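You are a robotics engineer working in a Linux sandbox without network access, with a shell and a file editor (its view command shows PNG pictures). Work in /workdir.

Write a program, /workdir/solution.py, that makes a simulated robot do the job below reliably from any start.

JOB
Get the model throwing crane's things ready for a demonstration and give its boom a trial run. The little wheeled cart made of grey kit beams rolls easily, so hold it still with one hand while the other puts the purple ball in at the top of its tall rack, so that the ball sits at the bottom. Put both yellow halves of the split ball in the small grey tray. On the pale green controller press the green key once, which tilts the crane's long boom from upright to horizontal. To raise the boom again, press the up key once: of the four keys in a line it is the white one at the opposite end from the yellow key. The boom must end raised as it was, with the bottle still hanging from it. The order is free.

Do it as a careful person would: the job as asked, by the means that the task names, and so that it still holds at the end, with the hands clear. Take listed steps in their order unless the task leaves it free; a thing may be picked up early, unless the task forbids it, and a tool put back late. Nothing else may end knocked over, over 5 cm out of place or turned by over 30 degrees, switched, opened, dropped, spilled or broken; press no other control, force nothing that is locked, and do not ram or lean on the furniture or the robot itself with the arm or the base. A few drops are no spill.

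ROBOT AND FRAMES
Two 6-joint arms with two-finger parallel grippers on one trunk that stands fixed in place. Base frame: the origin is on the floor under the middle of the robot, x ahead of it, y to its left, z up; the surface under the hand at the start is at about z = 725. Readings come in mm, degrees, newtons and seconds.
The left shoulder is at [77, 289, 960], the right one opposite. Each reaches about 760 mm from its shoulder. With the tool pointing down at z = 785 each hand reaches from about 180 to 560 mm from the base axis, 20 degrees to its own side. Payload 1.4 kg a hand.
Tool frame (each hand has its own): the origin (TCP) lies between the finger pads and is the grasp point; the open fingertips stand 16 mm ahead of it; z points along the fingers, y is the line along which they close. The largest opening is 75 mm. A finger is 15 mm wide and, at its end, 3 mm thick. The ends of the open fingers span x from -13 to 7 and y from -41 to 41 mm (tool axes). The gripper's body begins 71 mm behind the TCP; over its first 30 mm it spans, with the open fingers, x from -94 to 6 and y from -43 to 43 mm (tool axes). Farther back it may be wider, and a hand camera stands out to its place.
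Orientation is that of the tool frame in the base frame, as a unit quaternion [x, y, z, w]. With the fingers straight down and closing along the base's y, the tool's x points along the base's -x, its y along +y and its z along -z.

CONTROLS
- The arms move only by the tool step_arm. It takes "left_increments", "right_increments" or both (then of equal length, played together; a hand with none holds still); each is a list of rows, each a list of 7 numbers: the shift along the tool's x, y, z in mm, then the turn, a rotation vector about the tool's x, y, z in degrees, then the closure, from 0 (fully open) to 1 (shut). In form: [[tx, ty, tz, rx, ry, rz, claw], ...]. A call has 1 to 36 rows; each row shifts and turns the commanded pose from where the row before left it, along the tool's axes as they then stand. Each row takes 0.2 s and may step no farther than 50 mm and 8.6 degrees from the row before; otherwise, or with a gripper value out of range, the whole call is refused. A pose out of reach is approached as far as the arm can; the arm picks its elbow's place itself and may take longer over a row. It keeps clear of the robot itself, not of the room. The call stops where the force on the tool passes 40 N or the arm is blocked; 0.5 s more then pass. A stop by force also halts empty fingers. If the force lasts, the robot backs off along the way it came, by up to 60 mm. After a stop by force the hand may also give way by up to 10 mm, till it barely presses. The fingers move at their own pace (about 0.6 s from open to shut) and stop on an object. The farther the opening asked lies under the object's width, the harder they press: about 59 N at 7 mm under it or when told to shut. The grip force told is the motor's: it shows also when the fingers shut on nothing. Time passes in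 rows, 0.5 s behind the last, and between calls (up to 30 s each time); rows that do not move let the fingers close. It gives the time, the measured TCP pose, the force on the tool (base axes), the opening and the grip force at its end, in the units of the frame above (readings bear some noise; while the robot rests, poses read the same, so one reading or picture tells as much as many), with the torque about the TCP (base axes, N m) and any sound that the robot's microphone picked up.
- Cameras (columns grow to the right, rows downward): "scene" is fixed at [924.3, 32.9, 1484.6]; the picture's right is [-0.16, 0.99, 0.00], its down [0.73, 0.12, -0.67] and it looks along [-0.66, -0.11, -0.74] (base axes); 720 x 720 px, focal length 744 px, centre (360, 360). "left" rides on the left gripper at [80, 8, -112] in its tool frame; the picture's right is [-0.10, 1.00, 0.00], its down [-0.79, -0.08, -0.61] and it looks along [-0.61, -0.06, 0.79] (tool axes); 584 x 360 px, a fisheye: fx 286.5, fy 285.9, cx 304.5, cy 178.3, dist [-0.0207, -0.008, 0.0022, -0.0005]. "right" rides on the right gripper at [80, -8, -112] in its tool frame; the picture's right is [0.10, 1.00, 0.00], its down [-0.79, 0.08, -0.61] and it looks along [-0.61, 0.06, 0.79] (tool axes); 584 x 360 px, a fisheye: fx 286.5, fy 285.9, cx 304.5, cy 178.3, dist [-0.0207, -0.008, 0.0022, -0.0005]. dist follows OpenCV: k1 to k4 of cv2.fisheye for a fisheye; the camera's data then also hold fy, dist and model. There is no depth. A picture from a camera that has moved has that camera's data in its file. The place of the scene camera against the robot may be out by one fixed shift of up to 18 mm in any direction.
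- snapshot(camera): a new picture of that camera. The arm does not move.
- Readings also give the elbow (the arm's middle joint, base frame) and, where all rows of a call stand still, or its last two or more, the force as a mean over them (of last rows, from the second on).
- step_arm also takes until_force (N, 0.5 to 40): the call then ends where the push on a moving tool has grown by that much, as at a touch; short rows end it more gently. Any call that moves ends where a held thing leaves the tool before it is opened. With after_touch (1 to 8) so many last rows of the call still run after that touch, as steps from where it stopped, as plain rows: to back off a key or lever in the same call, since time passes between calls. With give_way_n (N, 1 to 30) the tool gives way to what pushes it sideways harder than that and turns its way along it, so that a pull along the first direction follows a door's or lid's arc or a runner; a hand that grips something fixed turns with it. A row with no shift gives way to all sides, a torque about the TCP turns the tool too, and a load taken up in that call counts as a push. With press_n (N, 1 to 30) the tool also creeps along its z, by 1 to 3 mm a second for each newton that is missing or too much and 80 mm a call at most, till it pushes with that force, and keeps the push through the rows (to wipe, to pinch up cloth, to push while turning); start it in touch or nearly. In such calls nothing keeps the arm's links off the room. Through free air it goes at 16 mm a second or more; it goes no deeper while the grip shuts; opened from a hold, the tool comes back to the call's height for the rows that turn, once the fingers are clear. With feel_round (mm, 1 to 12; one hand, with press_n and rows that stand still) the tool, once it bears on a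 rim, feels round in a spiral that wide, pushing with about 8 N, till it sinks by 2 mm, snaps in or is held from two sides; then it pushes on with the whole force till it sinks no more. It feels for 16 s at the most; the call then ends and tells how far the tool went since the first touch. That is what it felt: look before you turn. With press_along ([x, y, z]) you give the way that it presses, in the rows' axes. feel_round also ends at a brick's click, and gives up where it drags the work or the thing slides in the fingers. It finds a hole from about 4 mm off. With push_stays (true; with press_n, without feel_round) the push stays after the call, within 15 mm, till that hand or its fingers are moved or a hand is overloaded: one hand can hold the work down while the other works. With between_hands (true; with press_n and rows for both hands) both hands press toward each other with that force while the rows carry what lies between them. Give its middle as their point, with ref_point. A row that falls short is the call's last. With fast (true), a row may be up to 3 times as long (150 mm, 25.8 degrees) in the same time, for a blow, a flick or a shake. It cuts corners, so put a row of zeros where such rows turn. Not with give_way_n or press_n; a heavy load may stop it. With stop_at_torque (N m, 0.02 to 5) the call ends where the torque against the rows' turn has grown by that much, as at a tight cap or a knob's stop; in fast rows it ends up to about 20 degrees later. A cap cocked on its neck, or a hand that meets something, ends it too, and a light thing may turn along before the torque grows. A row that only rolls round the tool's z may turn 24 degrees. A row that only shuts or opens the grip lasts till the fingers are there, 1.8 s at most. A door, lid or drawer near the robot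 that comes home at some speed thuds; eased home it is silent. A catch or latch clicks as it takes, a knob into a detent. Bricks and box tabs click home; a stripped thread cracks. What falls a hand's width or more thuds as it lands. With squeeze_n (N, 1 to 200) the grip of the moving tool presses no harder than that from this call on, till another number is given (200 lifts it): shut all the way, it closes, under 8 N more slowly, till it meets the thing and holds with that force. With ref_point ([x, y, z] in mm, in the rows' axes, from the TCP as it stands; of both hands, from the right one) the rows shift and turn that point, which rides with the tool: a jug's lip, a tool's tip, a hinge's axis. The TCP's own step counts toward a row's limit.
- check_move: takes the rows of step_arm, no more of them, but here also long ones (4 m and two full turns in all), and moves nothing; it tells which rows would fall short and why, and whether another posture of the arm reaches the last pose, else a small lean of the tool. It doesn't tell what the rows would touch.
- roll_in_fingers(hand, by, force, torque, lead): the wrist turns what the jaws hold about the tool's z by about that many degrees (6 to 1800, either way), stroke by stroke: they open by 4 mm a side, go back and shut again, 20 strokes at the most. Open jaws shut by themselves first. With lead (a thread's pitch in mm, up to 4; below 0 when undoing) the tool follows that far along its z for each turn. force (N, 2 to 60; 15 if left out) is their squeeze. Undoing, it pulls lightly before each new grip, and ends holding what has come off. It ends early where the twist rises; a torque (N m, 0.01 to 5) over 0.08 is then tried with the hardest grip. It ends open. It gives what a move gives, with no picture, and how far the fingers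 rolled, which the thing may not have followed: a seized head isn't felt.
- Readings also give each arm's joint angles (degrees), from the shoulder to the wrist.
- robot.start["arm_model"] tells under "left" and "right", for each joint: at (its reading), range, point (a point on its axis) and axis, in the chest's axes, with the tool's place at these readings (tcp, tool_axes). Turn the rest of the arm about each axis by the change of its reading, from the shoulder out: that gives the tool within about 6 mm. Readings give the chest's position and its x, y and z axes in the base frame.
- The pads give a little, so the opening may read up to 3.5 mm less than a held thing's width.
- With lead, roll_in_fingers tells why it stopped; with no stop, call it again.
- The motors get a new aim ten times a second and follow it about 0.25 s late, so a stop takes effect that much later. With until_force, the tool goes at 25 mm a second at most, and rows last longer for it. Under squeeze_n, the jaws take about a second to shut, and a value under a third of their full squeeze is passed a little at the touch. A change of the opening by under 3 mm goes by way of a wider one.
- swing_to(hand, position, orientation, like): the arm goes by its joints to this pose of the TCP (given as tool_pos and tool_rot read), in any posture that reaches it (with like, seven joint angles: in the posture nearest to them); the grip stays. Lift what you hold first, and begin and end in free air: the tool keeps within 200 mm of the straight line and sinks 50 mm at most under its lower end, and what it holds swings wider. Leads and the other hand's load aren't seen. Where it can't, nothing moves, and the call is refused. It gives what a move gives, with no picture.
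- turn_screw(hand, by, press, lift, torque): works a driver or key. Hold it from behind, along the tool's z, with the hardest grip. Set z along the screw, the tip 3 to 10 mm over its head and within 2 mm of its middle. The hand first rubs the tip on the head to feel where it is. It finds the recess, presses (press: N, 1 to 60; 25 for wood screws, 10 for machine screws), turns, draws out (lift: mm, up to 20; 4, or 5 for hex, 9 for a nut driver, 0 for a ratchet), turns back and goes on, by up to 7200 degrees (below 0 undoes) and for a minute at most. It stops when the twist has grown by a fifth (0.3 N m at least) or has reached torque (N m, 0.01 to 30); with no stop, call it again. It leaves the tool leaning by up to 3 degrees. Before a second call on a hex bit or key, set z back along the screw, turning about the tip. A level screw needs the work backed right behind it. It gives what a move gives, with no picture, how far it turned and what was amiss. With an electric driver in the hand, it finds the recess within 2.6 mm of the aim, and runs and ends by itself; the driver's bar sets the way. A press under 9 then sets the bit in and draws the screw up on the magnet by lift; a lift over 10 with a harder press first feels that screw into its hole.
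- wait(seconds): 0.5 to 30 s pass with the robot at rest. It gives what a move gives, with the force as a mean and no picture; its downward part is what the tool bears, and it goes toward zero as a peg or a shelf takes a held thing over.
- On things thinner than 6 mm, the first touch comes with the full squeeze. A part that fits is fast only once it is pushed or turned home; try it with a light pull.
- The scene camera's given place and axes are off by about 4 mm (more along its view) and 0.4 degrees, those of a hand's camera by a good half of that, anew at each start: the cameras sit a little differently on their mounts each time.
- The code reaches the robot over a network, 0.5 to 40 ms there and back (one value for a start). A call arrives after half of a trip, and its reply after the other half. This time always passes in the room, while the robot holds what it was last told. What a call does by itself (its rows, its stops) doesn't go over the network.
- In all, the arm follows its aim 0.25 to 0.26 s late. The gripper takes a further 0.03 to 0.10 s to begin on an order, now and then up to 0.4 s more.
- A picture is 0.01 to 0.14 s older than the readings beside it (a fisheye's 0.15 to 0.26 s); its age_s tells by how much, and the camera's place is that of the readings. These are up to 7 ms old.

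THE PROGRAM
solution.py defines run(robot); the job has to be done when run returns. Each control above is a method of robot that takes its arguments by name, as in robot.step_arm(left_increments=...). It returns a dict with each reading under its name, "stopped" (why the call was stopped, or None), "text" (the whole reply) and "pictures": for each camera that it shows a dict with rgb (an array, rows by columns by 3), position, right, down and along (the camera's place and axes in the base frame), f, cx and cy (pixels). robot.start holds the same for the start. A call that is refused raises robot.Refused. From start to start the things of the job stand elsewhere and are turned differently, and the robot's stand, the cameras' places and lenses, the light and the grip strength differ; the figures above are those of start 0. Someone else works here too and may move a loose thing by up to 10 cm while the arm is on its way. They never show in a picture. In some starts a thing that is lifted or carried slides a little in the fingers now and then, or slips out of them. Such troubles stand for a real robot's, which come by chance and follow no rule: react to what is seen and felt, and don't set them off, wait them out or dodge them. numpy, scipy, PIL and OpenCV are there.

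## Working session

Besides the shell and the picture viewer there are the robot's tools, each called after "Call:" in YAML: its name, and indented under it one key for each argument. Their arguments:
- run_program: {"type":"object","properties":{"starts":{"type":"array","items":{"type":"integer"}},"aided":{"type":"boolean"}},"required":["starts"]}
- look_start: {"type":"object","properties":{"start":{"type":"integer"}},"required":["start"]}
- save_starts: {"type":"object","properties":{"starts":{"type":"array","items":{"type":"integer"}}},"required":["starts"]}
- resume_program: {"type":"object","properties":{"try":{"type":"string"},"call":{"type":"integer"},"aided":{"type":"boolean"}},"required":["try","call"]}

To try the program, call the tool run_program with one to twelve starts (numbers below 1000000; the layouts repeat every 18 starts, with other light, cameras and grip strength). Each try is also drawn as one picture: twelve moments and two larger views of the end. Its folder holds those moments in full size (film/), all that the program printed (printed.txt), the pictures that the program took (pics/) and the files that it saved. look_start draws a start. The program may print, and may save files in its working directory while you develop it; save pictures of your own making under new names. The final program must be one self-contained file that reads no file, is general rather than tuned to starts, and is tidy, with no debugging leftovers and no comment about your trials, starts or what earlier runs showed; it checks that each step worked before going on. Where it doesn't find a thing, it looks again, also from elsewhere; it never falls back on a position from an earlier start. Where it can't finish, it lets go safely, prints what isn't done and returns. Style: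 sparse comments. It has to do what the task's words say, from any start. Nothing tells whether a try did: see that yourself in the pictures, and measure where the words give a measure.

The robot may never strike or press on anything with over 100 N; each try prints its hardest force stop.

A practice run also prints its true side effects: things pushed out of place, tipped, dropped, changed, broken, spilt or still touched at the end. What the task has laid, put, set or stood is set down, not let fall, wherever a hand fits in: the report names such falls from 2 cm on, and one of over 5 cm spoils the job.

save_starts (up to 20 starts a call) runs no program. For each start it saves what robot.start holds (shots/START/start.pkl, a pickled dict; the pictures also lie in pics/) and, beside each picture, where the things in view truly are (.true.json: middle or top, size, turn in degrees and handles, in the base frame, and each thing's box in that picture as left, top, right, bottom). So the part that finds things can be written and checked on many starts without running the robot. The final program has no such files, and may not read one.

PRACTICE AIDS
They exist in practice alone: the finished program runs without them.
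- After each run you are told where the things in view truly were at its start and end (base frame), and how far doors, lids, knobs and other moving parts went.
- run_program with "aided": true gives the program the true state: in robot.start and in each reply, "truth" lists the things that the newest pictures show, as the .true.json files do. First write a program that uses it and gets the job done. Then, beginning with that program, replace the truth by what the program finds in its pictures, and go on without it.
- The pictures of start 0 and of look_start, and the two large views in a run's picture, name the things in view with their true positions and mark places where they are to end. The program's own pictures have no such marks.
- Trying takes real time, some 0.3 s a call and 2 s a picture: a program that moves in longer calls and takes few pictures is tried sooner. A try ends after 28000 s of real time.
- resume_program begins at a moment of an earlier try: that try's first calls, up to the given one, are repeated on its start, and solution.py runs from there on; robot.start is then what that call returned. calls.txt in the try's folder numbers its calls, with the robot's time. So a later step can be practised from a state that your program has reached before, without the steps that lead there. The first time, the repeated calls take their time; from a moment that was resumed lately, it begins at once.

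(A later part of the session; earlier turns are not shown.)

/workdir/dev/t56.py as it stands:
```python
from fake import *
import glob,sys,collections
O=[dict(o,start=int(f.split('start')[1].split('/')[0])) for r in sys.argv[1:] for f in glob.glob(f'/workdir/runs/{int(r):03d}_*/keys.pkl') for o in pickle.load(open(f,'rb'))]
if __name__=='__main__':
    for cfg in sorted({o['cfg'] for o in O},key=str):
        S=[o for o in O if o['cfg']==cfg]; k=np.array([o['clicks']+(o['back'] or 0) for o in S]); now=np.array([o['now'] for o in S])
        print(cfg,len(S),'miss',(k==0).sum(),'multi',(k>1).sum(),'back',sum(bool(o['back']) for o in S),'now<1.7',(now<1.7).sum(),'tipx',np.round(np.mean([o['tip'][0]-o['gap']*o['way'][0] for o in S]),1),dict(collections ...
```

Call:
run_program:
  starts: [1000,1001,1002,1003,1004,1005,1006,1007,1008,1009]

```text
start 1000: the program ran to its end; ended at 321 s after 152 calls; force stops 0; side effects: none; picture: runs/036_start1000/film.png
truly, at the start (base frame, mm): ball cart middle [396.0, -152.0, 834.0], turned -114.0 degrees; plastic ball middle [543.0, -283.0, 751.0], turned -32.0 degrees; cart ball rack top [386.0, -154.0, 770.0], turned -114.0 degrees; half of a split ball middle [506.0, 163.0, 738.0], turned -144.0 degrees; grey scrap tray top [440.0, 96.0, 728.0], turned 138.0 degrees; half of a split ball middle [511.0, -62.0, 738.0], turned 69.0 degrees; level key middle [640.0, 30.0, 770.0], slid to -0.0 (shut 0.0, open 2.0); up key middle [652.0, 52.0, 770.0], slid to -0.0 (shut 0.0, open 2.0); ball gate middle [357.0, -138.0, 781.0], turned to 0.0 degrees (shut 0.0, open 95.0); cart lamp key middle [447.0, -175.0, 796.0], slid to -0.0 (shut 0.0, open 2.0); cart wheel middle [401.0, -227.0, 753.0],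 turned to 0.0 degrees (shut 0.0, open 360.0); cart front wheel middle [309.0, -171.0, 736.0], turned to 0.0 degrees (shut 0.0, open 360.0); cart wheel middle [456.0, -105.0, 753.0], turned to 0.0 degrees (shut 0.0, open 360.0); cart front wheel middle [353.0, -73.0, 736.0], turned to 0.0 degrees (shut 0.0, open 360.0); scrap tray middle [440.0, 96.0, 742.0], turned 138.0 degrees; printer front flap middle [279.0, -456.0, 935.0], turned to -0.0 degrees (shut 0.0, open 88.0)
truly, at the end (base frame, mm): ball cart middle [391.0, -151.0, 834.0], turned -113.0 degrees; plastic ball middle [380.0, -152.0, 796.0], turned 92.0 degrees; cart ball rack top [381.0, -154.0, 770.0], turned -113.0 degrees; half of a split ball middle [466.0, 77.0, 742.0], turned 93.0 degrees; grey scrap tray top [438.0, 97.0, 728.0], turned 138.0 degrees; half of a split ball middle [414.0, 124.0, 742.0], turned 53.0 degrees; level key middle [640.0, 30.0, 770.0], slid to -0.0 (shut 0.0, open 2.0); up key middle [652.0, 52.0, 770.0], slid to -0.0 (shut 0.0, open 2.0); printer front flap middle [279.0, -456.0, 935.0], turned to -0.0 degrees (shut 0.0, open 88.0); ball gate middle [352.0, -138.0, 781.0], turned to 0.0 degrees (shut 0.0, open 95.0); cart front wheel middle [305.0, -173.0, 736.0], turned to 16.5 degrees (shut 0.0, open 360.0); cart wheel middle [398.0, -227.0, 753.0], turned to 5.8 degrees (shut 0.0, open 360.0); cart lamp key middle [443.0, -174.0, 796.0], slid to -0.0 (shut 0.0, open 2.0); cart front wheel middle [347.0, -74.0, 736.0], turned to 30.0 degrees (shut 0.0, open 360.0); cart wheel middle [450.0, -104.0, 753.0], turned to 9.4 degrees (shut 0.0, open 360.0); scrap tray middle [438.0, 97.0, 742.0], turned 138.0 degrees
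truly, parts that move: level key slides from 0 (shut) to 2 (open) mm: -0 at the start, -0 to 2 on the way, -0 at the end; up key slides from 0 (shut) to 2 (open) mm: -0 at the start, -0 to 2 on the way, -0 at the end; ball gate turns from 0 (shut) to 95 (open) degrees: 0 at the start, 0 to 0 on the way, 0 at the end; cart lamp key slides from 0 (shut) to 2 (open) mm: -0 at the start, -0 to -0 on the way, -0 at the end; cart wheel turns from 0 (shut) to 360 (open) degrees: 0 at the start, 0 to 0 on the way, 0 at the end; cart front wheel turns from 0 (shut) to 360 (open) degrees: 0 at the start, 0 to 0 on the way, 0 at the end; cart wheel turns from 0 (shut) to 360 (open) degrees: 0 at the start, 0 to 0 on the way, 0 at the end; cart front wheel turns from 0 (shut) to 360 (open) degrees: 0 at the start, 0 to 0 on the way, 0 at the end
All done.

start 1001: the program ran to its end; ended at 286 s after 141 calls; force stops 0; side effects: none; picture: runs/036_start1001/film.png
truly, at the start (base frame, mm): ball cart middle [424.0, -144.0, 834.0], turned -105.0 degrees; plastic ball middle [608.0, -310.0, 751.0], turned 127.0 degrees; cart ball rack top [414.0, -147.0, 770.0], turned -105.0 degrees; half of a split ball middle [520.0, 147.0, 738.0], turned -126.0 degrees; grey scrap tray top [467.0, 42.0, 728.0], turned -135.0 degrees; half of a split ball middle [537.0, -71.0, 738.0], turned -135.0 degrees; level key middle [675.0, -6.0, 770.0], slid to -0.0 (shut 0.0, open 2.0); up key middle [687.0, 17.0, 770.0], slid to -0.0 (shut 0.0, open 2.0); ball gate middle [384.0, -136.0, 781.0], turned to 0.0 degrees (shut 0.0, open 95.0); cart front wheel middle [341.0, -177.0, 736.0], turned to 0.0 degrees (shut 0.0, open 360.0); cart lamp key middle [479.0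, -158.0, 796.0], slid to -0.0 (shut 0.0, open 2.0); cart wheel middle [441.0, -218.0, 753.0], turned to 0.0 degrees (shut 0.0, open 360.0); printer front flap middle [315.0, -491.0, 935.0], turned to -0.0 degrees (shut 0.0, open 88.0); cart front wheel middle [369.0, -74.0, 736.0], turned to 0.0 degrees (shut 0.0, open 360.0); cart wheel middle [476.0, -88.0, 753.0], turned to 0.0 degrees (shut 0.0, open 360.0); scrap tray middle [467.0, 42.0, 742.0], turned -135.0 degrees
truly, at the end (base frame, mm): ball cart middle [423.0, -144.0, 834.0], turned -105.0 degrees; plastic ball middle [409.0, -144.0, 796.0], turned -162.0 degrees; cart ball rack top [414.0, -147.0, 770.0], turned -105.0 degrees; half of a split ball middle [441.0, 23.0, 742.0], turned 109.0 degrees; grey scrap tray top [466.0, 43.0, 728.0], turned -136.0 degrees; half of a split ball middle [487.0, 66.0, 742.0], turned -123.0 degrees; level key middle [675.0, -6.0, 770.0], slid to -0.0 (shut 0.0, open 2.0); up key middle [687.0, 17.0, 770.0], slid to -0.0 (shut 0.0, open 2.0); printer front flap middle [315.0, -491.0, 935.0], turned to -0.0 degrees (shut 0.0, open 88.0); ball gate middle [383.0, -136.0, 781.0], turned to 0.0 degrees (shut 0.0, open 95.0); cart front wheel middle [340.0, -177.0, 736.0], turned to 3.5 degrees (shut 0.0, open 360.0); cart wheel middle [440.0, -218.0, 753.0], turned to 1.7 degrees (shut 0.0, open 360.0); cart lamp key middle [478.0, -158.0, 796.0], slid to -0.0 (shut 0.0, open 2.0); cart front wheel middle [368.0, -73.0, 736.0], turned to 2.6 degrees (shut 0.0, open 360.0); cart wheel middle [475.0, -88.0, 753.0], turned to 1.1 degrees (shut 0.0, open 360.0); scrap tray middle [466.0, 43.0, 742.0], turned -136.0 degrees
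truly, parts that move: level key slides from 0 (shut) to 2 (open) mm: -0 at the start, -0 to 1.1 on the way, -0 at the end; up key slides from 0 (shut) to 2 (open) mm: -0 at the start, -0 to 1.8 on the way, -0 at the end; ball gate turns from 0 (shut) to 95 (open) degrees: 0 at the start, 0 to 0 on the way, 0 at the end; cart front wheel turns from 0 (shut) to 360 (open) degrees: 0 at the start, 0 to 0 on the way, 0 at the end; cart lamp key slides from 0 (shut) to 2 (open) mm: -0 at the start, -0 to -0 on the way, -0 at the end; cart wheel turns from 0 (shut) to 360 (open) degrees: 0 at the start, 0 to 0 on the way, -0 at the end; printer front flap turns from 0 (shut) to 88 (open) degrees: -0 at the start, -0 to -0 on the way, -0 at the end; cart front wheel turns from 0 (shut) to 360 (open) degrees: 0 at the start, 0 to 0 on the way, -0 at the end
All done.

start 1002: the program ran to its end; ended at 340 s after 159 calls; force stops 0; side effects: none; picture: runs/036_start1002/film.png
truly, at the start (base frame, mm): ball cart middle [355.0, -54.0, 834.0], turned -126.0 degrees; plastic ball middle [496.0, -134.0, 751.0], turned -160.0 degrees; cart ball rack top [344.0, -54.0, 770.0], turned -126.0 degrees; half of a split ball middle [511.0, 254.0, 738.0], turned -155.0 degrees; grey scrap tray top [450.0, 158.0, 728.0], turned -54.0 degrees; half of a split ball middle [502.0, 35.0, 738.0], turned -135.0 degrees; level key middle [640.0, 100.0, 770.0], slid to -0.0 (shut 0.0, open 2.0); up key middle [652.0, 123.0, 770.0], slid to -0.0 (shut 0.0, open 2.0); ball gate middle [320.0, -33.0, 781.0], turned to 0.0 degrees (shut 0.0, open 95.0); cart lamp key middle [401.0, -87.0, 796.0], slid to -0.0 (shut 0.0, open 2.0); cart front wheel middle [266.0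, -55.0, 736.0], turned to 0.0 degrees (shut 0.0, open 360.0); scrap tray middle [450.0, 158.0, 742.0], turned -54.0 degrees; cart wheel middle [344.0, -129.0, 753.0], turned to 0.0 degrees (shut 0.0, open 360.0); cart front wheel middle [328.0, 31.0, 736.0], turned to 0.0 degrees (shut 0.0, open 360.0); cart wheel middle [423.0, -21.0, 753.0], turned to 0.0 degrees (shut 0.0, open 360.0); angle sensor cable middle [586.0, 253.0, 810.0]
truly, at the end (base frame, mm): ball cart middle [352.0, -53.0, 834.0], turned -125.0 degrees; plastic ball middle [345.0, -51.0, 796.0], turned -85.0 degrees; cart ball rack top [342.0, -52.0, 770.0], turned -125.0 degrees; half of a split ball middle [434.0, 192.0, 742.0], turned -106.0 degrees; grey scrap tray top [452.0, 160.0, 728.0], turned -57.0 degrees; half of a split ball middle [470.0, 127.0, 742.0], turned 161.0 degrees; level key middle [639.0, 100.0, 770.0], slid to -0.0 (shut 0.0, open 2.0); up key middle [652.0, 123.0, 770.0], slid to -0.0 (shut 0.0, open 2.0); printer front flap middle [279.0, -385.0, 935.0], turned to -0.0 degrees (shut 0.0, open 88.0); cart wheel middle [342.0, -128.0, 753.0], turned to 4.6 degrees (shut 0.0, open 360.0); cart lamp key middle [398.0, -85.0, 796.0], slid to -0.0 (shut 0.0, open 2.0); ball gate middle [317.0, -31.0, 781.0], turned to 0.0 degrees (shut 0.0, open 95.0); cart front wheel middle [263.0, -55.0, 736.0], turned to 12.5 degrees (shut 0.0, open 360.0); cart front wheel middle [325.0, 33.0, 736.0], turned to 13.6 degrees (shut 0.0, open 360.0); printer paper drawer middle [373.0, -435.0, 776.0], slid to 0.0 (shut 0.0, open 310.0); scrap tray middle [452.0, 160.0, 742.0], turned -57.0 degrees
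truly, parts that move: level key slides from 0 (shut) to 2 (open) mm: -0 at the start, -0 to 1.8 on the way, -0 at the end; up key slides from 0 (shut) to 2 (open) mm: -0 at the start, -0 to 1.9 on the way, -0 at the end; ball gate turns from 0 (shut) to 95 (open) degrees: 0 at the start, 0 to 0 on the way, 0 at the end; cart lamp key slides from 0 (shut) to 2 (open) mm: -0 at the start, -0 to -0 on the way, -0 at the end; cart front wheel turns from 0 (shut) to 360 (open) degrees: 0 at the start, 0 to 0 on the way, 0 at the end; cart wheel turns from 0 (shut) to 360 (open) degrees: 0 at the start, 0 to 0 on the way, 0 at the end; cart front wheel turns from 0 (shut) to 360 (open) degrees: 0 at the start, 0 to 0 on the way, 0 at the end; cart wheel turns from 0 (shut) to 360 (open) degrees: 0 at the start, 0 to 0 on the way, 0 at the end
All done.

start 1003: the program ran to its end; ended at 318 s after 151 calls; force stops 0; side effects: none; picture: runs/036_start1003/film.png
truly, at the start (base frame, mm): ball cart middle [405.0, -168.0, 834.0], turned -134.0 degrees; plastic ball middle [530.0, -233.0, 751.0], turned 87.0 degrees; cart ball rack top [395.0, -167.0, 770.0], turned -134.0 degrees; half of a split ball middle [504.0, 199.0, 738.0], turned 152.0 degrees; grey scrap tray top [437.0, 91.0, 728.0], turned 164.0 degrees; half of a split ball middle [502.0, -35.0, 738.0], turned -135.0 degrees; level key middle [640.0, 30.0, 770.0], slid to -0.0 (shut 0.0, open 2.0); up key middle [652.0, 52.0, 770.0], slid to -0.0 (shut 0.0, open 2.0); ball gate middle [374.0, -142.0, 781.0], turned to 0.0 degrees (shut 0.0, open 95.0); cart lamp key middle [446.0, -208.0, 796.0], slid to -0.0 (shut 0.0, open 2.0); cart wheel middle [384.0, -241.0, 753.0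], turned to 0.0 degrees (shut 0.0, open 360.0); cart front wheel middle [317.0, -157.0, 736.0], turned to 0.0 degrees (shut 0.0, open 360.0); cart wheel middle [477.0, -145.0, 753.0], turned to 0.0 degrees (shut 0.0, open 360.0); cart front wheel middle [391.0, -80.0, 736.0], turned to 0.0 degrees (shut 0.0, open 360.0); printer front flap middle [279.0, -456.0, 935.0], turned to -0.0 degrees (shut 0.0, open 88.0); scrap tray middle [437.0, 91.0, 742.0], turned 164.0 degrees
truly, at the end (base frame, mm): ball cart middle [409.0, -170.0, 834.0], turned -137.0 degrees; plastic ball middle [397.0, -165.0, 796.0], turned 148.0 degrees; cart ball rack top [399.0, -168.0, 770.0], turned -137.0 degrees; half of a split ball middle [398.0, 95.0, 742.0], turned 133.0 degrees; grey scrap tray top [436.0, 91.0, 728.0], turned 165.0 degrees; half of a split ball middle [471.0, 84.0, 742.0], turned -156.0 degrees; level key middle [639.0, 30.0, 770.0], slid to -0.0 (shut 0.0, open 2.0); up key middle [652.0, 52.0, 770.0], slid to -0.0 (shut 0.0, open 2.0); printer front flap middle [279.0, -456.0, 935.0], turned to -0.0 degrees (shut 0.0, open 88.0); ball gate middle [379.0, -142.0, 781.0], turned to 0.0 degrees (shut 0.0, open 95.0); cart front wheel middle [321.0, -154.0, 736.0], turned to -7.0 degrees (shut 0.0, open 360.0); cart wheel middle [384.0, -242.0, 753.0], turned to -1.6 degrees (shut 0.0, open 360.0); cart lamp key middle [447.0, -211.0, 796.0], slid to -0.0 (shut 0.0, open 2.0); cart front wheel middle [400.0, -81.0, 736.0], turned to -10.5 degrees (shut 0.0, open 360.0); scrap tray middle [436.0, 91.0, 742.0], turned 165.0 degrees; cart wheel middle [482.0, -151.0, 753.0], turned to -13.6 degrees (shut 0.0, open 360.0)
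truly, parts that move: level key slides from 0 (shut) to 2 (open) mm: -0 at the start, -0 to 1.6 on the way, -0 at the end; up key slides from 0 (shut) to 2 (open) mm: -0 at the start, -0 to 2 on the way, -0 at the end; ball gate turns from 0 (shut) to 95 (open) degrees: 0 at the start, 0 to 0 on the way, 0 at the end; cart lamp key slides from 0 (shut) to 2 (open) mm: -0 at the start, -0 to -0 on the way, -0 at the end; cart wheel turns from 0 (shut) to 360 (open) degrees: 0 at the start, -1.1 to 0 on the way, -1 at the end; cart front wheel turns from 0 (shut) to 360 (open) degrees: 0 at the start, -1.1 to 0 on the way, -1.1 at the end; cart wheel turns from 0 (shut) to 360 (open) degrees: 0 at the start, 0 to 0 on the way, 0 at the end; cart front wheel turns from 0 (shut) to 360 (open) degrees: 0 at the start, 0 to 0 on the way, 0 at the end
All done.

start 1004: the program ran to its end; ended at 329 s after 159 calls; force stops 0; side effects: none; picture: runs/036_start1004/film.png
truly, at the start (base frame, mm): ball cart middle [353.0, -144.0, 834.0], turned -105.0 degrees; plastic ball middle [525.0, -288.0, 751.0], turned 155.0 degrees; half of a split ball middle [495.0, 115.0, 738.0], turned -63.0 degrees; grey scrap tray top [400.0, 52.0, 728.0], turned 131.0 degrees; half of a split ball middle [467.0, -71.0, 738.0], turned -135.0 degrees; level key middle [604.0, -6.0, 770.0], slid to -0.0 (shut 0.0, open 2.0); up key middle [617.0, 17.0, 770.0], slid to -0.0 (shut 0.0, open 2.0); cart lamp key middle [408.0, -158.0, 796.0], slid to -0.0 (shut 0.0, open 2.0); ball gate middle [313.0, -136.0, 781.0], turned to 0.0 degrees (shut 0.0, open 95.0); cart wheel middle [370.0, -218.0, 753.0], turned to 0.0 degrees (shut 0.0, open 360.0); cart front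 wheel middle [271.0, -177.0, 736.0], turned to 0.0 degrees (shut 0.0, open 360.0); scrap tray middle [400.0, 52.0, 742.0], turned 131.0 degrees; cart wheel middle [405.0, -88.0, 753.0], turned to 0.0 degrees (shut 0.0, open 360.0); printer front flap middle [244.0, -491.0, 935.0], turned to -0.0 degrees (shut 0.0, open 88.0); cart front wheel middle [298.0, -74.0, 736.0], turned to 0.0 degrees (shut 0.0, open 360.0); angle sensor cable middle [551.0, 147.0, 810.0]
truly, at the end (base frame, mm): ball cart middle [353.0, -145.0, 834.0], turned -105.0 degrees; plastic ball middle [347.0, -151.0, 796.0], turned -45.0 degrees; half of a split ball middle [416.0, 25.0, 742.0], turned -131.0 degrees; grey scrap tray top [401.0, 47.0, 728.0], turned 130.0 degrees; half of a split ball middle [378.0, 78.0, 742.0], turned -117.0 degrees; level key middle [604.0, -6.0, 770.0], slid to -0.0 (shut 0.0, open 2.0); up key middle [617.0, 17.0, 770.0], slid to -0.0 (shut 0.0, open 2.0); ball gate middle [313.0, -137.0, 781.0], turned to 0.0 degrees (shut 0.0, open 95.0); printer front flap middle [244.0, -491.0, 935.0], turned to -0.0 degrees (shut 0.0, open 88.0); cart front wheel middle [271.0, -178.0, 736.0], turned to 1.1 degrees (shut 0.0, open 360.0); cart lamp key middle [408.0, -159.0, 796.0], slid to -0.0 (shut 0.0, open 2.0); cart wheel middle [371.0, -218.0, 753.0], turned to -4.9 degrees (shut 0.0, open 360.0); cart front wheel middle [298.0, -75.0, 736.0], turned to 3.5 degrees (shut 0.0, open 360.0); cart wheel middle [405.0, -89.0, 753.0], turned to -3.0 degrees (shut 0.0, open 360.0); long boom middle [584.0, 250.0, 977.0], turned to -0.0 degrees (shut 0.0, open 54.0); scrap tray middle [401.0, 47.0, 742.0], turned 130.0 degrees
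truly, parts that move: level key slides from 0 (shut) to 2 (open) mm: -0 at the start, -0 to 2 on the way, -0 at the end; up key slides from 0 (shut) to 2 (open) mm: -0 at the start, -0 to 2 on the way, -0 at the end; cart lamp key slides from 0 (shut) to 2 (open) mm: -0 at the start, -0 to -0 on the way, -0 at the end; ball gate turns from 0 (shut) to 95 (open) degrees: 0 at the start, 0 to 0 on the way, 0 at the end; cart wheel turns from 0 (shut) to 360 (open) degrees: 0 at the start, -4.8 to 0 on the way, -4.8 at the end; cart front wheel turns from 0 (shut) to 360 (open) degrees: 0 at the start, 0 to 0 on the way, 0 at the end; cart wheel turns from 0 (shut) to 360 (open) degrees: 0 at the start, 0 to 0 on the way, 0 at the end; printer front flap turns from 0 (shut) to 88 (open) degrees: -0 at the start, -0 to -0 on the way, -0 at the end
All done.

start 1005: the program ran to its end; ended at 346 s after 158 calls; force stops 0; side effects: none; picture: runs/036_start1005/film.png
truly, at the start (base frame, mm): ball cart middle [362.0, -216.0, 834.0], turned -118.0 degrees; plastic ball middle [518.0, -300.0, 751.0], turned 158.0 degrees; cart ball rack top [352.0, -217.0, 770.0], turned -118.0 degrees; half of a split ball middle [498.0, 123.0, 738.0], turned 9.0 degrees; grey scrap tray top [445.0, -3.0, 728.0], turned -42.0 degrees; half of a split ball middle [502.0, -106.0, 738.0], turned -135.0 degrees; level key middle [640.0, -41.0, 770.0], slid to -0.0 (shut 0.0, open 2.0); up key middle [652.0, -18.0, 770.0], slid to -0.0 (shut 0.0, open 2.0); ball gate middle [325.0, -199.0, 781.0], turned to 0.0 degrees (shut 0.0, open 95.0); cart lamp key middle [412.0, -243.0, 796.0], slid to -0.0 (shut 0.0, open 2.0); scrap tray middle [445.0, -3.0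, 742.0], turned -42.0 degrees; cart front wheel middle [325.0, -135.0, 736.0], turned to 0.0 degrees (shut 0.0, open 360.0); cart front wheel middle [274.0, -229.0, 736.0], turned to 0.0 degrees (shut 0.0, open 360.0); cart wheel middle [425.0, -174.0, 753.0], turned to 0.0 degrees (shut 0.0, open 360.0); cart wheel middle [362.0, -292.0, 753.0], turned to 0.0 degrees (shut 0.0, open 360.0); angle sensor cable middle [586.0, 112.0, 810.0]
truly, at the end (base frame, mm): ball cart middle [366.0, -218.0, 834.0], turned -118.0 degrees; plastic ball middle [359.0, -219.0, 796.0], turned -52.0 degrees; cart ball rack top [355.0, -219.0, 770.0], turned -118.0 degrees; half of a split ball middle [469.0, -29.0, 742.0], turned -104.0 degrees; grey scrap tray top [444.0, -4.0, 728.0], turned -41.0 degrees; half of a split ball middle [427.0, 11.0, 742.0], turned -19.0 degrees; level key middle [640.0, -41.0, 770.0], slid to -0.0 (shut 0.0, open 2.0); up key middle [652.0, -18.0, 770.0], slid to -0.0 (shut 0.0, open 2.0); ball gate middle [328.0, -202.0, 781.0], turned to 0.0 degrees (shut 0.0, open 95.0); cart front wheel middle [277.0, -232.0, 736.0], turned to -13.4 degrees (shut 0.0, open 360.0); cart lamp key middle [415.0, -244.0, 796.0], slid to -0.0 (shut 0.0, open 2.0); cart wheel middle [366.0, -294.0, 753.0], turned to -8.6 degrees (shut 0.0, open 360.0); cart front wheel middle [327.0, -137.0, 736.0], turned to 0.3 degrees (shut 0.0, open 360.0); printer front flap middle [280.0, -526.0, 935.0], turned to -0.0 degrees (shut 0.0, open 88.0); cart wheel middle [428.0, -175.0, 753.0], turned to -7.5 degrees (shut 0.0, open 360.0); long boom middle [619.0, 215.0, 977.0], turned to -0.0 degrees (shut 0.0, open 54.0)
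truly, parts that move: level key slides from 0 (shut) to 2 (open) mm: -0 at the start, -0 to 2 on the way, -0 at the end; up key slides from 0 (shut) to 2 (open) mm: -0 at the start, -0 to 2 on the way, -0 at the end; ball gate turns from 0 (shut) to 95 (open) degrees: 0 at the start, 0 to 0 on the way, 0 at the end; cart lamp key slides from 0 (shut) to 2 (open) mm: -0 at the start, -0 to -0 on the way, -0 at the end; cart front wheel turns from 0 (shut) to 360 (open) degrees: 0 at the start, -0.5 to 0 on the way, -0.5 at the end; cart front wheel turns from 0 (shut) to 360 (open) degrees: 0 at the start, -0.6 to 0 on the way, -0.6 at the end; cart wheel turns from 0 (shut) to 360 (open) degrees: 0 at the start, 0 to 0 on the way, 0 at the end; cart wheel turns from 0 (shut) to 360 (open) degrees: 0 at the start, -0.3 to 0 on the way, -0.3 at the end
All done.

start 1006: the program ran to its end; ended at 288 s after 139 calls; force stops 0; side effects: none; picture: runs/036_start1006/film.png
truly, at the start (base frame, mm): ball cart middle [389.0, -108.0, 834.0], turned -105.0 degrees; plastic ball middle [547.0, -298.0, 751.0], turned 109.0 degrees; cart ball rack top [379.0, -112.0, 770.0], turned -105.0 degrees; half of a split ball middle [532.0, 178.0, 738.0], turned 44.0 degrees; grey scrap tray top [431.0, 78.0, 728.0], turned -135.0 degrees; half of a split ball middle [502.0, -35.0, 738.0], turned -135.0 degrees; level key middle [640.0, 30.0, 770.0], slid to -0.0 (shut 0.0, open 2.0); up key middle [652.0, 52.0, 770.0], slid to -0.0 (shut 0.0, open 2.0); ball gate middle [348.0, -101.0, 781.0], turned to 0.0 degrees (shut 0.0, open 95.0); cart lamp key middle [443.0, -123.0, 796.0], slid to -0.0 (shut 0.0, open 2.0); cart wheel middle [406.0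, -182.0, 753.0], turned to 0.0 degrees (shut 0.0, open 360.0); cart front wheel middle [306.0, -142.0, 736.0], turned to 0.0 degrees (shut 0.0, open 360.0); cart wheel middle [440.0, -53.0, 753.0], turned to 0.0 degrees (shut 0.0, open 360.0); cart front wheel middle [334.0, -38.0, 736.0], turned to 0.0 degrees (shut 0.0, open 360.0); printer front flap middle [279.0, -456.0, 935.0], turned to -0.0 degrees (shut 0.0, open 88.0); scrap tray middle [431.0, 78.0, 742.0], turned -135.0 degrees
truly, at the end (base frame, mm): ball cart middle [388.0, -110.0, 834.0], turned -104.0 degrees; plastic ball middle [378.0, -113.0, 796.0], turned -144.0 degrees; cart ball rack top [378.0, -113.0, 770.0], turned -104.0 degrees; half of a split ball middle [451.0, 103.0, 742.0], turned -1.0 degrees; grey scrap tray top [431.0, 78.0, 728.0], turned -135.0 degrees; half of a split ball middle [404.0, 63.0, 742.0], turned -114.0 degrees; level key middle [640.0, 30.0, 770.0], slid to -0.0 (shut 0.0, open 2.0); up key middle [652.0, 52.0, 770.0], slid to -0.0 (shut 0.0, open 2.0); printer front flap middle [279.0, -456.0, 935.0], turned to -0.0 degrees (shut 0.0, open 88.0); ball gate middle [347.0, -103.0, 781.0], turned to 0.0 degrees (shut 0.0, open 95.0); cart front wheel middle [306.0, -145.0, 736.0], turned to -2.1 degrees (shut 0.0, open 360.0); cart wheel middle [407.0, -183.0, 753.0], turned to -2.3 degrees (shut 0.0, open 360.0); cart lamp key middle [443.0, -123.0, 796.0], slid to -0.0 (shut 0.0, open 2.0); cart front wheel middle [331.0, -41.0, 736.0], turned to 9.5 degrees (shut 0.0, open 360.0); scrap tray middle [431.0, 78.0, 742.0], turned -135.0 degrees; cart wheel middle [438.0, -53.0, 753.0], turned to 3.0 degrees (shut 0.0, open 360.0)
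truly, parts that move: level key slides from 0 (shut) to 2 (open) mm: -0 at the start, -0 to 2 on the way, -0 at the end; up key slides from 0 (shut) to 2 (open) mm: -0 at the start, -0 to 2 on the way, -0 at the end; ball gate turns from 0 (shut) to 95 (open) degrees: 0 at the start, 0 to 0 on the way, 0 at the end; cart lamp key slides from 0 (shut) to 2 (open) mm: -0 at the start, -0 to -0 on the way, -0 at the end; cart wheel turns from 0 (shut) to 360 (open) degrees: 0 at the start, 0 to 0 on the way, 0 at the end; cart front wheel turns from 0 (shut) to 360 (open) degrees: 0 at the start, -2.9 to 0 on the way, -2.9 at the end; cart wheel turns from 0 (shut) to 360 (open) degrees: 0 at the start, 0 to 0 on the way, 0 at the end; cart front wheel turns from 0 (shut) to 360 (open) degrees: 0 at the start, 0 to 0 on the way, 0 at the end
All done.

start 1007: the program ran to its end; ended at 327 s after 167 calls; force stops 0; side effects: none; picture: runs/036_start1007/film.png
truly, at the start (base frame, mm): ball cart middle [389.0, -108.0, 834.0], turned -105.0 degrees; plastic ball middle [586.0, -237.0, 751.0], turned 22.0 degrees; cart ball rack top [379.0, -112.0, 770.0], turned -105.0 degrees; half of a split ball middle [503.0, 182.0, 738.0], turned 85.0 degrees; grey scrap tray top [431.0, 78.0, 728.0], turned -135.0 degrees; half of a split ball middle [502.0, -35.0, 738.0], turned -135.0 degrees; level key middle [640.0, 30.0, 770.0], slid to -0.0 (shut 0.0, open 2.0); up key middle [652.0, 52.0, 770.0], slid to -0.0 (shut 0.0, open 2.0); ball gate middle [348.0, -101.0, 781.0], turned to 0.0 degrees (shut 0.0, open 95.0); cart lamp key middle [443.0, -123.0, 796.0], slid to -0.0 (shut 0.0, open 2.0); cart front wheel middle [306.0, -142.0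, 736.0], turned to 0.0 degrees (shut 0.0, open 360.0); cart wheel middle [406.0, -182.0, 753.0], turned to 0.0 degrees (shut 0.0, open 360.0); cart front wheel middle [334.0, -38.0, 736.0], turned to 0.0 degrees (shut 0.0, open 360.0); cart wheel middle [440.0, -53.0, 753.0], turned to 0.0 degrees (shut 0.0, open 360.0); scrap tray middle [431.0, 78.0, 742.0], turned -135.0 degrees; printer front flap middle [280.0, -456.0, 935.0], turned to -0.0 degrees (shut 0.0, open 88.0)
truly, at the end (base frame, mm): ball cart middle [390.0, -110.0, 834.0], turned -103.0 degrees; plastic ball middle [381.0, -117.0, 796.0], turned 154.0 degrees; cart ball rack top [380.0, -114.0, 770.0], turned -103.0 degrees; half of a split ball middle [450.0, 104.0, 742.0], turned 55.0 degrees; grey scrap tray top [431.0, 78.0, 728.0], turned -135.0 degrees; half of a split ball middle [400.0, 65.0, 742.0], turned -123.0 degrees; level key middle [639.0, 30.0, 770.0], slid to -0.0 (shut 0.0, open 2.0); up key middle [652.0, 52.0, 770.0], slid to -0.0 (shut 0.0, open 2.0); printer front flap middle [280.0, -456.0, 935.0], turned to -0.0 degrees (shut 0.0, open 88.0); ball gate middle [349.0, -104.0, 781.0], turned to -0.0 degrees (shut 0.0, open 95.0); cart front wheel middle [308.0, -146.0, 736.0], turned to -9.7 degrees (shut 0.0, open 360.0); cart wheel middle [409.0, -183.0, 753.0], turned to -7.6 degrees (shut 0.0, open 360.0); cart lamp key middle [445.0, -123.0, 796.0], slid to -0.0 (shut 0.0, open 2.0); cart front wheel middle [332.0, -42.0, 736.0], turned to 3.9 degrees (shut 0.0, open 360.0); scrap tray middle [431.0, 78.0, 742.0], turned -135.0 degrees; cart wheel middle [440.0, -53.0, 753.0], turned to -1.1 degrees (shut 0.0, open 360.0)
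truly, parts that move: level key slides from 0 (shut) to 2 (open) mm: -0 at the start, -0 to 2 on the way, -0 at the end; up key slides from 0 (shut) to 2 (open) mm: -0 at the start, -0 to 2 on the way, -0 at the end; ball gate turns from 0 (shut) to 95 (open) degrees: 0 at the start, 0 to 0 on the way, -0 at the end; cart lamp key slides from 0 (shut) to 2 (open) mm: -0 at the start, -0 to -0 on the way, -0 at the end; cart front wheel turns from 0 (shut) to 360 (open) degrees: 0 at the start, 0 to 0 on the way, 0 at the end; cart wheel turns from 0 (shut) to 360 (open) degrees: 0 at the start, 0 to 0 on the way, 0 at the end; cart front wheel turns from 0 (shut) to 360 (open) degrees: 0 at the start, 0 to 0 on the way, 0 at the end; cart wheel turns from 0 (shut) to 360 (open) degrees: 0 at the start, -1.3 to 0 on the way, -1.1 at the end
All done.

start 1008: the program ran to its end; ended at 338 s after 161 calls; force stops 0; side effects: none; picture: runs/036_start1008/film.png
truly, at the start (base frame, mm): ball cart middle [323.0, -133.0, 834.0], turned -87.0 degrees; plastic ball middle [499.0, -235.0, 751.0], turned -77.0 degrees; cart ball rack top [315.0, -140.0, 770.0], turned -87.0 degrees; half of a split ball middle [525.0, 155.0, 738.0], turned -55.0 degrees; grey scrap tray top [431.0, 78.0, 728.0], turned -135.0 degrees; half of a split ball middle [502.0, -35.0, 738.0], turned -135.0 degrees; level key middle [640.0, 30.0, 770.0], slid to -0.0 (shut 0.0, open 2.0); up key middle [652.0, 52.0, 770.0], slid to -0.0 (shut 0.0, open 2.0); cart lamp key middle [379.0, -131.0, 796.0], slid to -0.0 (shut 0.0, open 2.0); ball gate middle [282.0, -139.0, 781.0], turned to 0.0 degrees (shut 0.0, open 95.0); cart wheel middle [362.0, -198.0, 753.0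], turned to 0.0 degrees (shut 0.0, open 360.0); printer front flap middle [279.0, -456.0, 935.0], turned to -0.0 degrees (shut 0.0, open 88.0); cart front wheel middle [254.0, -190.0, 736.0], turned to 0.0 degrees (shut 0.0, open 360.0); cart wheel middle [355.0, -65.0, 753.0], turned to 0.0 degrees (shut 0.0, open 360.0); cart front wheel middle [249.0, -83.0, 736.0], turned to 0.0 degrees (shut 0.0, open 360.0); scrap tray middle [431.0, 78.0, 742.0], turned -135.0 degrees
truly, at the end (base frame, mm): ball cart middle [324.0, -134.0, 834.0], turned -87.0 degrees; plastic ball middle [317.0, -143.0, 796.0], turned 53.0 degrees; cart ball rack top [316.0, -140.0, 770.0], turned -87.0 degrees; half of a split ball middle [414.0, 67.0, 742.0], turned 160.0 degrees; grey scrap tray top [432.0, 78.0, 728.0], turned -135.0 degrees; half of a split ball middle [456.0, 100.0, 742.0], turned -64.0 degrees; level key middle [640.0, 30.0, 770.0], slid to -0.0 (shut 0.0, open 2.0); up key middle [652.0, 52.0, 770.0], slid to -0.0 (shut 0.0, open 2.0); printer front flap middle [279.0, -456.0, 935.0], turned to -0.0 degrees (shut 0.0, open 88.0); ball gate middle [283.0, -139.0, 781.0], turned to 0.0 degrees (shut 0.0, open 95.0); cart front wheel middle [255.0, -191.0, 736.0], turned to -2.9 degrees (shut 0.0, open 360.0); cart lamp key middle [380.0, -131.0, 796.0], slid to -0.0 (shut 0.0, open 2.0); cart wheel middle [363.0, -199.0, 753.0], turned to -4.7 degrees (shut 0.0, open 360.0); cart front wheel middle [250.0, -84.0, 736.0], turned to -3.2 degrees (shut 0.0, open 360.0); cart wheel middle [356.0, -65.0, 753.0], turned to -3.3 degrees (shut 0.0, open 360.0); scrap tray middle [432.0, 78.0, 742.0], turned -135.0 degrees
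truly, parts that move: level key slides from 0 (shut) to 2 (open) mm: -0 at the start, -0 to 2 on the way, -0 at the end; up key slides from 0 (shut) to 2 (open) mm: -0 at the start, -0 to 2 on the way, -0 at the end; cart lamp key slides from 0 (shut) to 2 (open) mm: -0 at the start, -0 to -0 on the way, -0 at the end; ball gate turns from 0 (shut) to 95 (open) degrees: 0 at the start, 0 to 0 on the way, 0 at the end; cart wheel turns from 0 (shut) to 360 (open) degrees: 0 at the start, -0.2 to 0 on the way, -0.2 at the end; printer front flap turns from 0 (shut) to 88 (open) degrees: -0 at the start, -0 to -0 on the way, -0 at the end; cart front wheel turns from 0 (shut) to 360 (open) degrees: 0 at the start, -0.4 to 0 on the way, -0.4 at the end; cart wheel turns from 0 (shut) to 360 (open) degrees: 0 at the start, -0.1 to 0 on the way, -0.1 at the end
clear_halves: the half has shifted
All done.

start 1009: the program ran to its end; ended at 337 s after 160 calls; force stops 0; side effects: none; picture: runs/036_start1009/film.png
truly, at the start (base frame, mm): ball cart middle [424.0, -144.0, 834.0], turned -105.0 degrees; plastic ball middle [589.0, -303.0, 751.0], turned 25.0 degrees; cart ball rack top [414.0, -147.0, 770.0], turned -105.0 degrees; half of a split ball middle [550.0, 150.0, 738.0], turned 45.0 degrees; grey scrap tray top [483.0, 53.0, 728.0], turned -69.0 degrees; half of a split ball middle [551.0, -88.0, 738.0], turned 39.0 degrees; level key middle [675.0, -6.0, 770.0], slid to -0.0 (shut 0.0, open 2.0); up key middle [687.0, 17.0, 770.0], slid to -0.0 (shut 0.0, open 2.0); ball gate middle [384.0, -136.0, 781.0], turned to 0.0 degrees (shut 0.0, open 95.0); cart front wheel middle [341.0, -177.0, 736.0], turned to 0.0 degrees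 (shut 0.0, open 360.0); cart lamp key middle [479.0, -158.0, 796.0], slid to -0.0 (shut 0.0, open 2.0); cart front wheel middle [369.0, -74.0, 736.0], turned to 0.0 degrees (shut 0.0, open 360.0); cart wheel middle [441.0, -218.0, 753.0], turned to 0.0 degrees (shut 0.0, open 360.0); cart wheel middle [476.0, -88.0, 753.0], turned to 0.0 degrees (shut 0.0, open 360.0); scrap tray middle [483.0, 53.0, 742.0], turned -69.0 degrees; printer front flap middle [315.0, -491.0, 935.0], turned to -0.0 degrees (shut 0.0, open 88.0)
truly, at the end (base frame, mm): ball cart middle [425.0, -145.0, 834.0], turned -104.0 degrees; plastic ball middle [414.0, -149.0, 796.0], turned 140.0 degrees; cart ball rack top [415.0, -149.0, 770.0], turned -104.0 degrees; half of a split ball middle [469.0, 76.0, 742.0], turned 69.0 degrees; grey scrap tray top [483.0, 53.0, 728.0], turned -69.0 degrees; half of a split ball middle [497.0, 25.0, 742.0], turned 37.0 degrees; level key middle [675.0, -6.0, 770.0], slid to -0.0 (shut 0.0, open 2.0); up key middle [687.0, 17.0, 770.0], slid to -0.0 (shut 0.0, open 2.0); printer front flap middle [315.0, -491.0, 935.0], turned to -0.0 degrees (shut 0.0, open 88.0); ball gate middle [384.0, -138.0, 781.0], turned to 0.0 degrees (shut 0.0, open 95.0); cart front wheel middle [343.0, -180.0, 736.0], turned to -7.2 degrees (shut 0.0, open 360.0); cart wheel middle [443.0, -219.0, 753.0], turned to -4.5 degrees (shut 0.0, open 360.0); cart lamp key middle [480.0, -159.0, 796.0], slid to -0.0 (shut 0.0, open 2.0); cart front wheel middle [368.0, -76.0, 736.0], turned to 0.5 degrees (shut 0.0, open 360.0); cart wheel middle [476.0, -88.0, 753.0], turned to -0.6 degrees (shut 0.0, open 360.0); scrap tray middle [483.0, 53.0, 742.0], turned -69.0 degrees
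truly, parts that move: level key slides from 0 (shut) to 2 (open) mm: -0 at the start, -0 to 2 on the way, -0 at the end; up key slides from 0 (shut) to 2 (open) mm: -0 at the start, -0 to 2 on the way, -0 at the end; ball gate turns from 0 (shut) to 95 (open) degrees: 0 at the start, 0 to 0 on the way, 0 at the end; cart front wheel turns from 0 (shut) to 360 (open) degrees: 0 at the start, 0 to 0 on the way, 0 at the end; cart lamp key slides from 0 (shut) to 2 (open) mm: -0 at the start, -0 to -0 on the way, -0 at the end; cart front wheel turns from 0 (shut) to 360 (open) degrees: 0 at the start, -2.3 to 0 on the way, -2.3 at the end; cart wheel turns from 0 (shut) to 360 (open) degrees: 0 at the start, 0 to 0 on the way, 0 at the end; cart wheel turns from 0 (shut) to 360 (open) degrees: 0 at the start, -1 to 0 on the way, -0.6 at the end
clear_halves: the half is not where it was
All done.
```

```bash
cd /workdir/dev; python3 - <<'F'
import sys; sys.argv=['',35]
from t56 import *
for cfg in sorted({o['cfg'] for o in O}):
    n=np.array([o['now'] for o in O if o['cfg']==cfg]); print(cfg,len(n),[(t,int((n<t).sum())) for t in (1.2,1.5,1.7,1.9,1.95)])
for o in O:
    if o['now']<1.6: print(o['start'],o['cfg'],o['now'],o['clicks'],round(o['gap'],1),round(o['lag'],1))
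F
ls ../runs/036_start1001/film; tail -28 ../runs/036_start1001/calls.txt | tr '\n' ';'
```

```text
(1.7, 1) 720 [(1.2, 0), (1.5, 0), (1.7, 3), (1.9, 26), (1.95, 56)]
(2.4, 1) 720 [(1.2, 0), (1.5, 1), (1.7, 16), (1.9, 50), (1.95, 100)]
304 (2.4, 1) 1.4 1 13.4 10.4
339 (2.4, 1) 1.5 1 12.4 2.2
339 (2.4, 1) 1.5 1 14.7 4.0
339 (2.4, 1) 1.5 1 12.2 0.9
339 (2.4, 1) 1.5 1 11.8 0.6
339 (2.4, 1) 1.5 1 12.3 1.9
323 (2.4, 1) 1.5 1 11.8 -0.3
313 (2.4, 1) 1.5 1 8.7 5.8
00_0s.png
01_22s.png
02_47s.png
03_63s.png
04_93s.png
05_114s.png
06_132s.png
07_166s.png
08_208s.png
09_240s.png
10_275s.png
11_286s.png
114 224.6 s step_arm;115 228.1 s step_arm;116 228.2 s snapshot;117 232.8 s step_arm;118 235.1 s step_arm;119 239.7 s wait;120 239.7 s snapshot;121 243.4 s wait;122 243.4 s snapshot;123 245.5 s step_arm;124 248.8 s step_arm;125 248.8 s snapshot;126 250.8 s step_arm;127 250.8 s snapshot;128 253.2 s step_arm;129 256.8 s step_arm;130 256.8 s snapshot;131 259.1 s step_arm;132 262.6 s step_arm;133 262.6 s snapshot;134 267.7 s step_arm;135 270.0 s step_arm;136 274.6 s wait;137 274.6 s snapshot;138 278.3 s wait;139 284.6 s step_arm;140 284.6 s snapshot;141 285.6 s snapshot;
```

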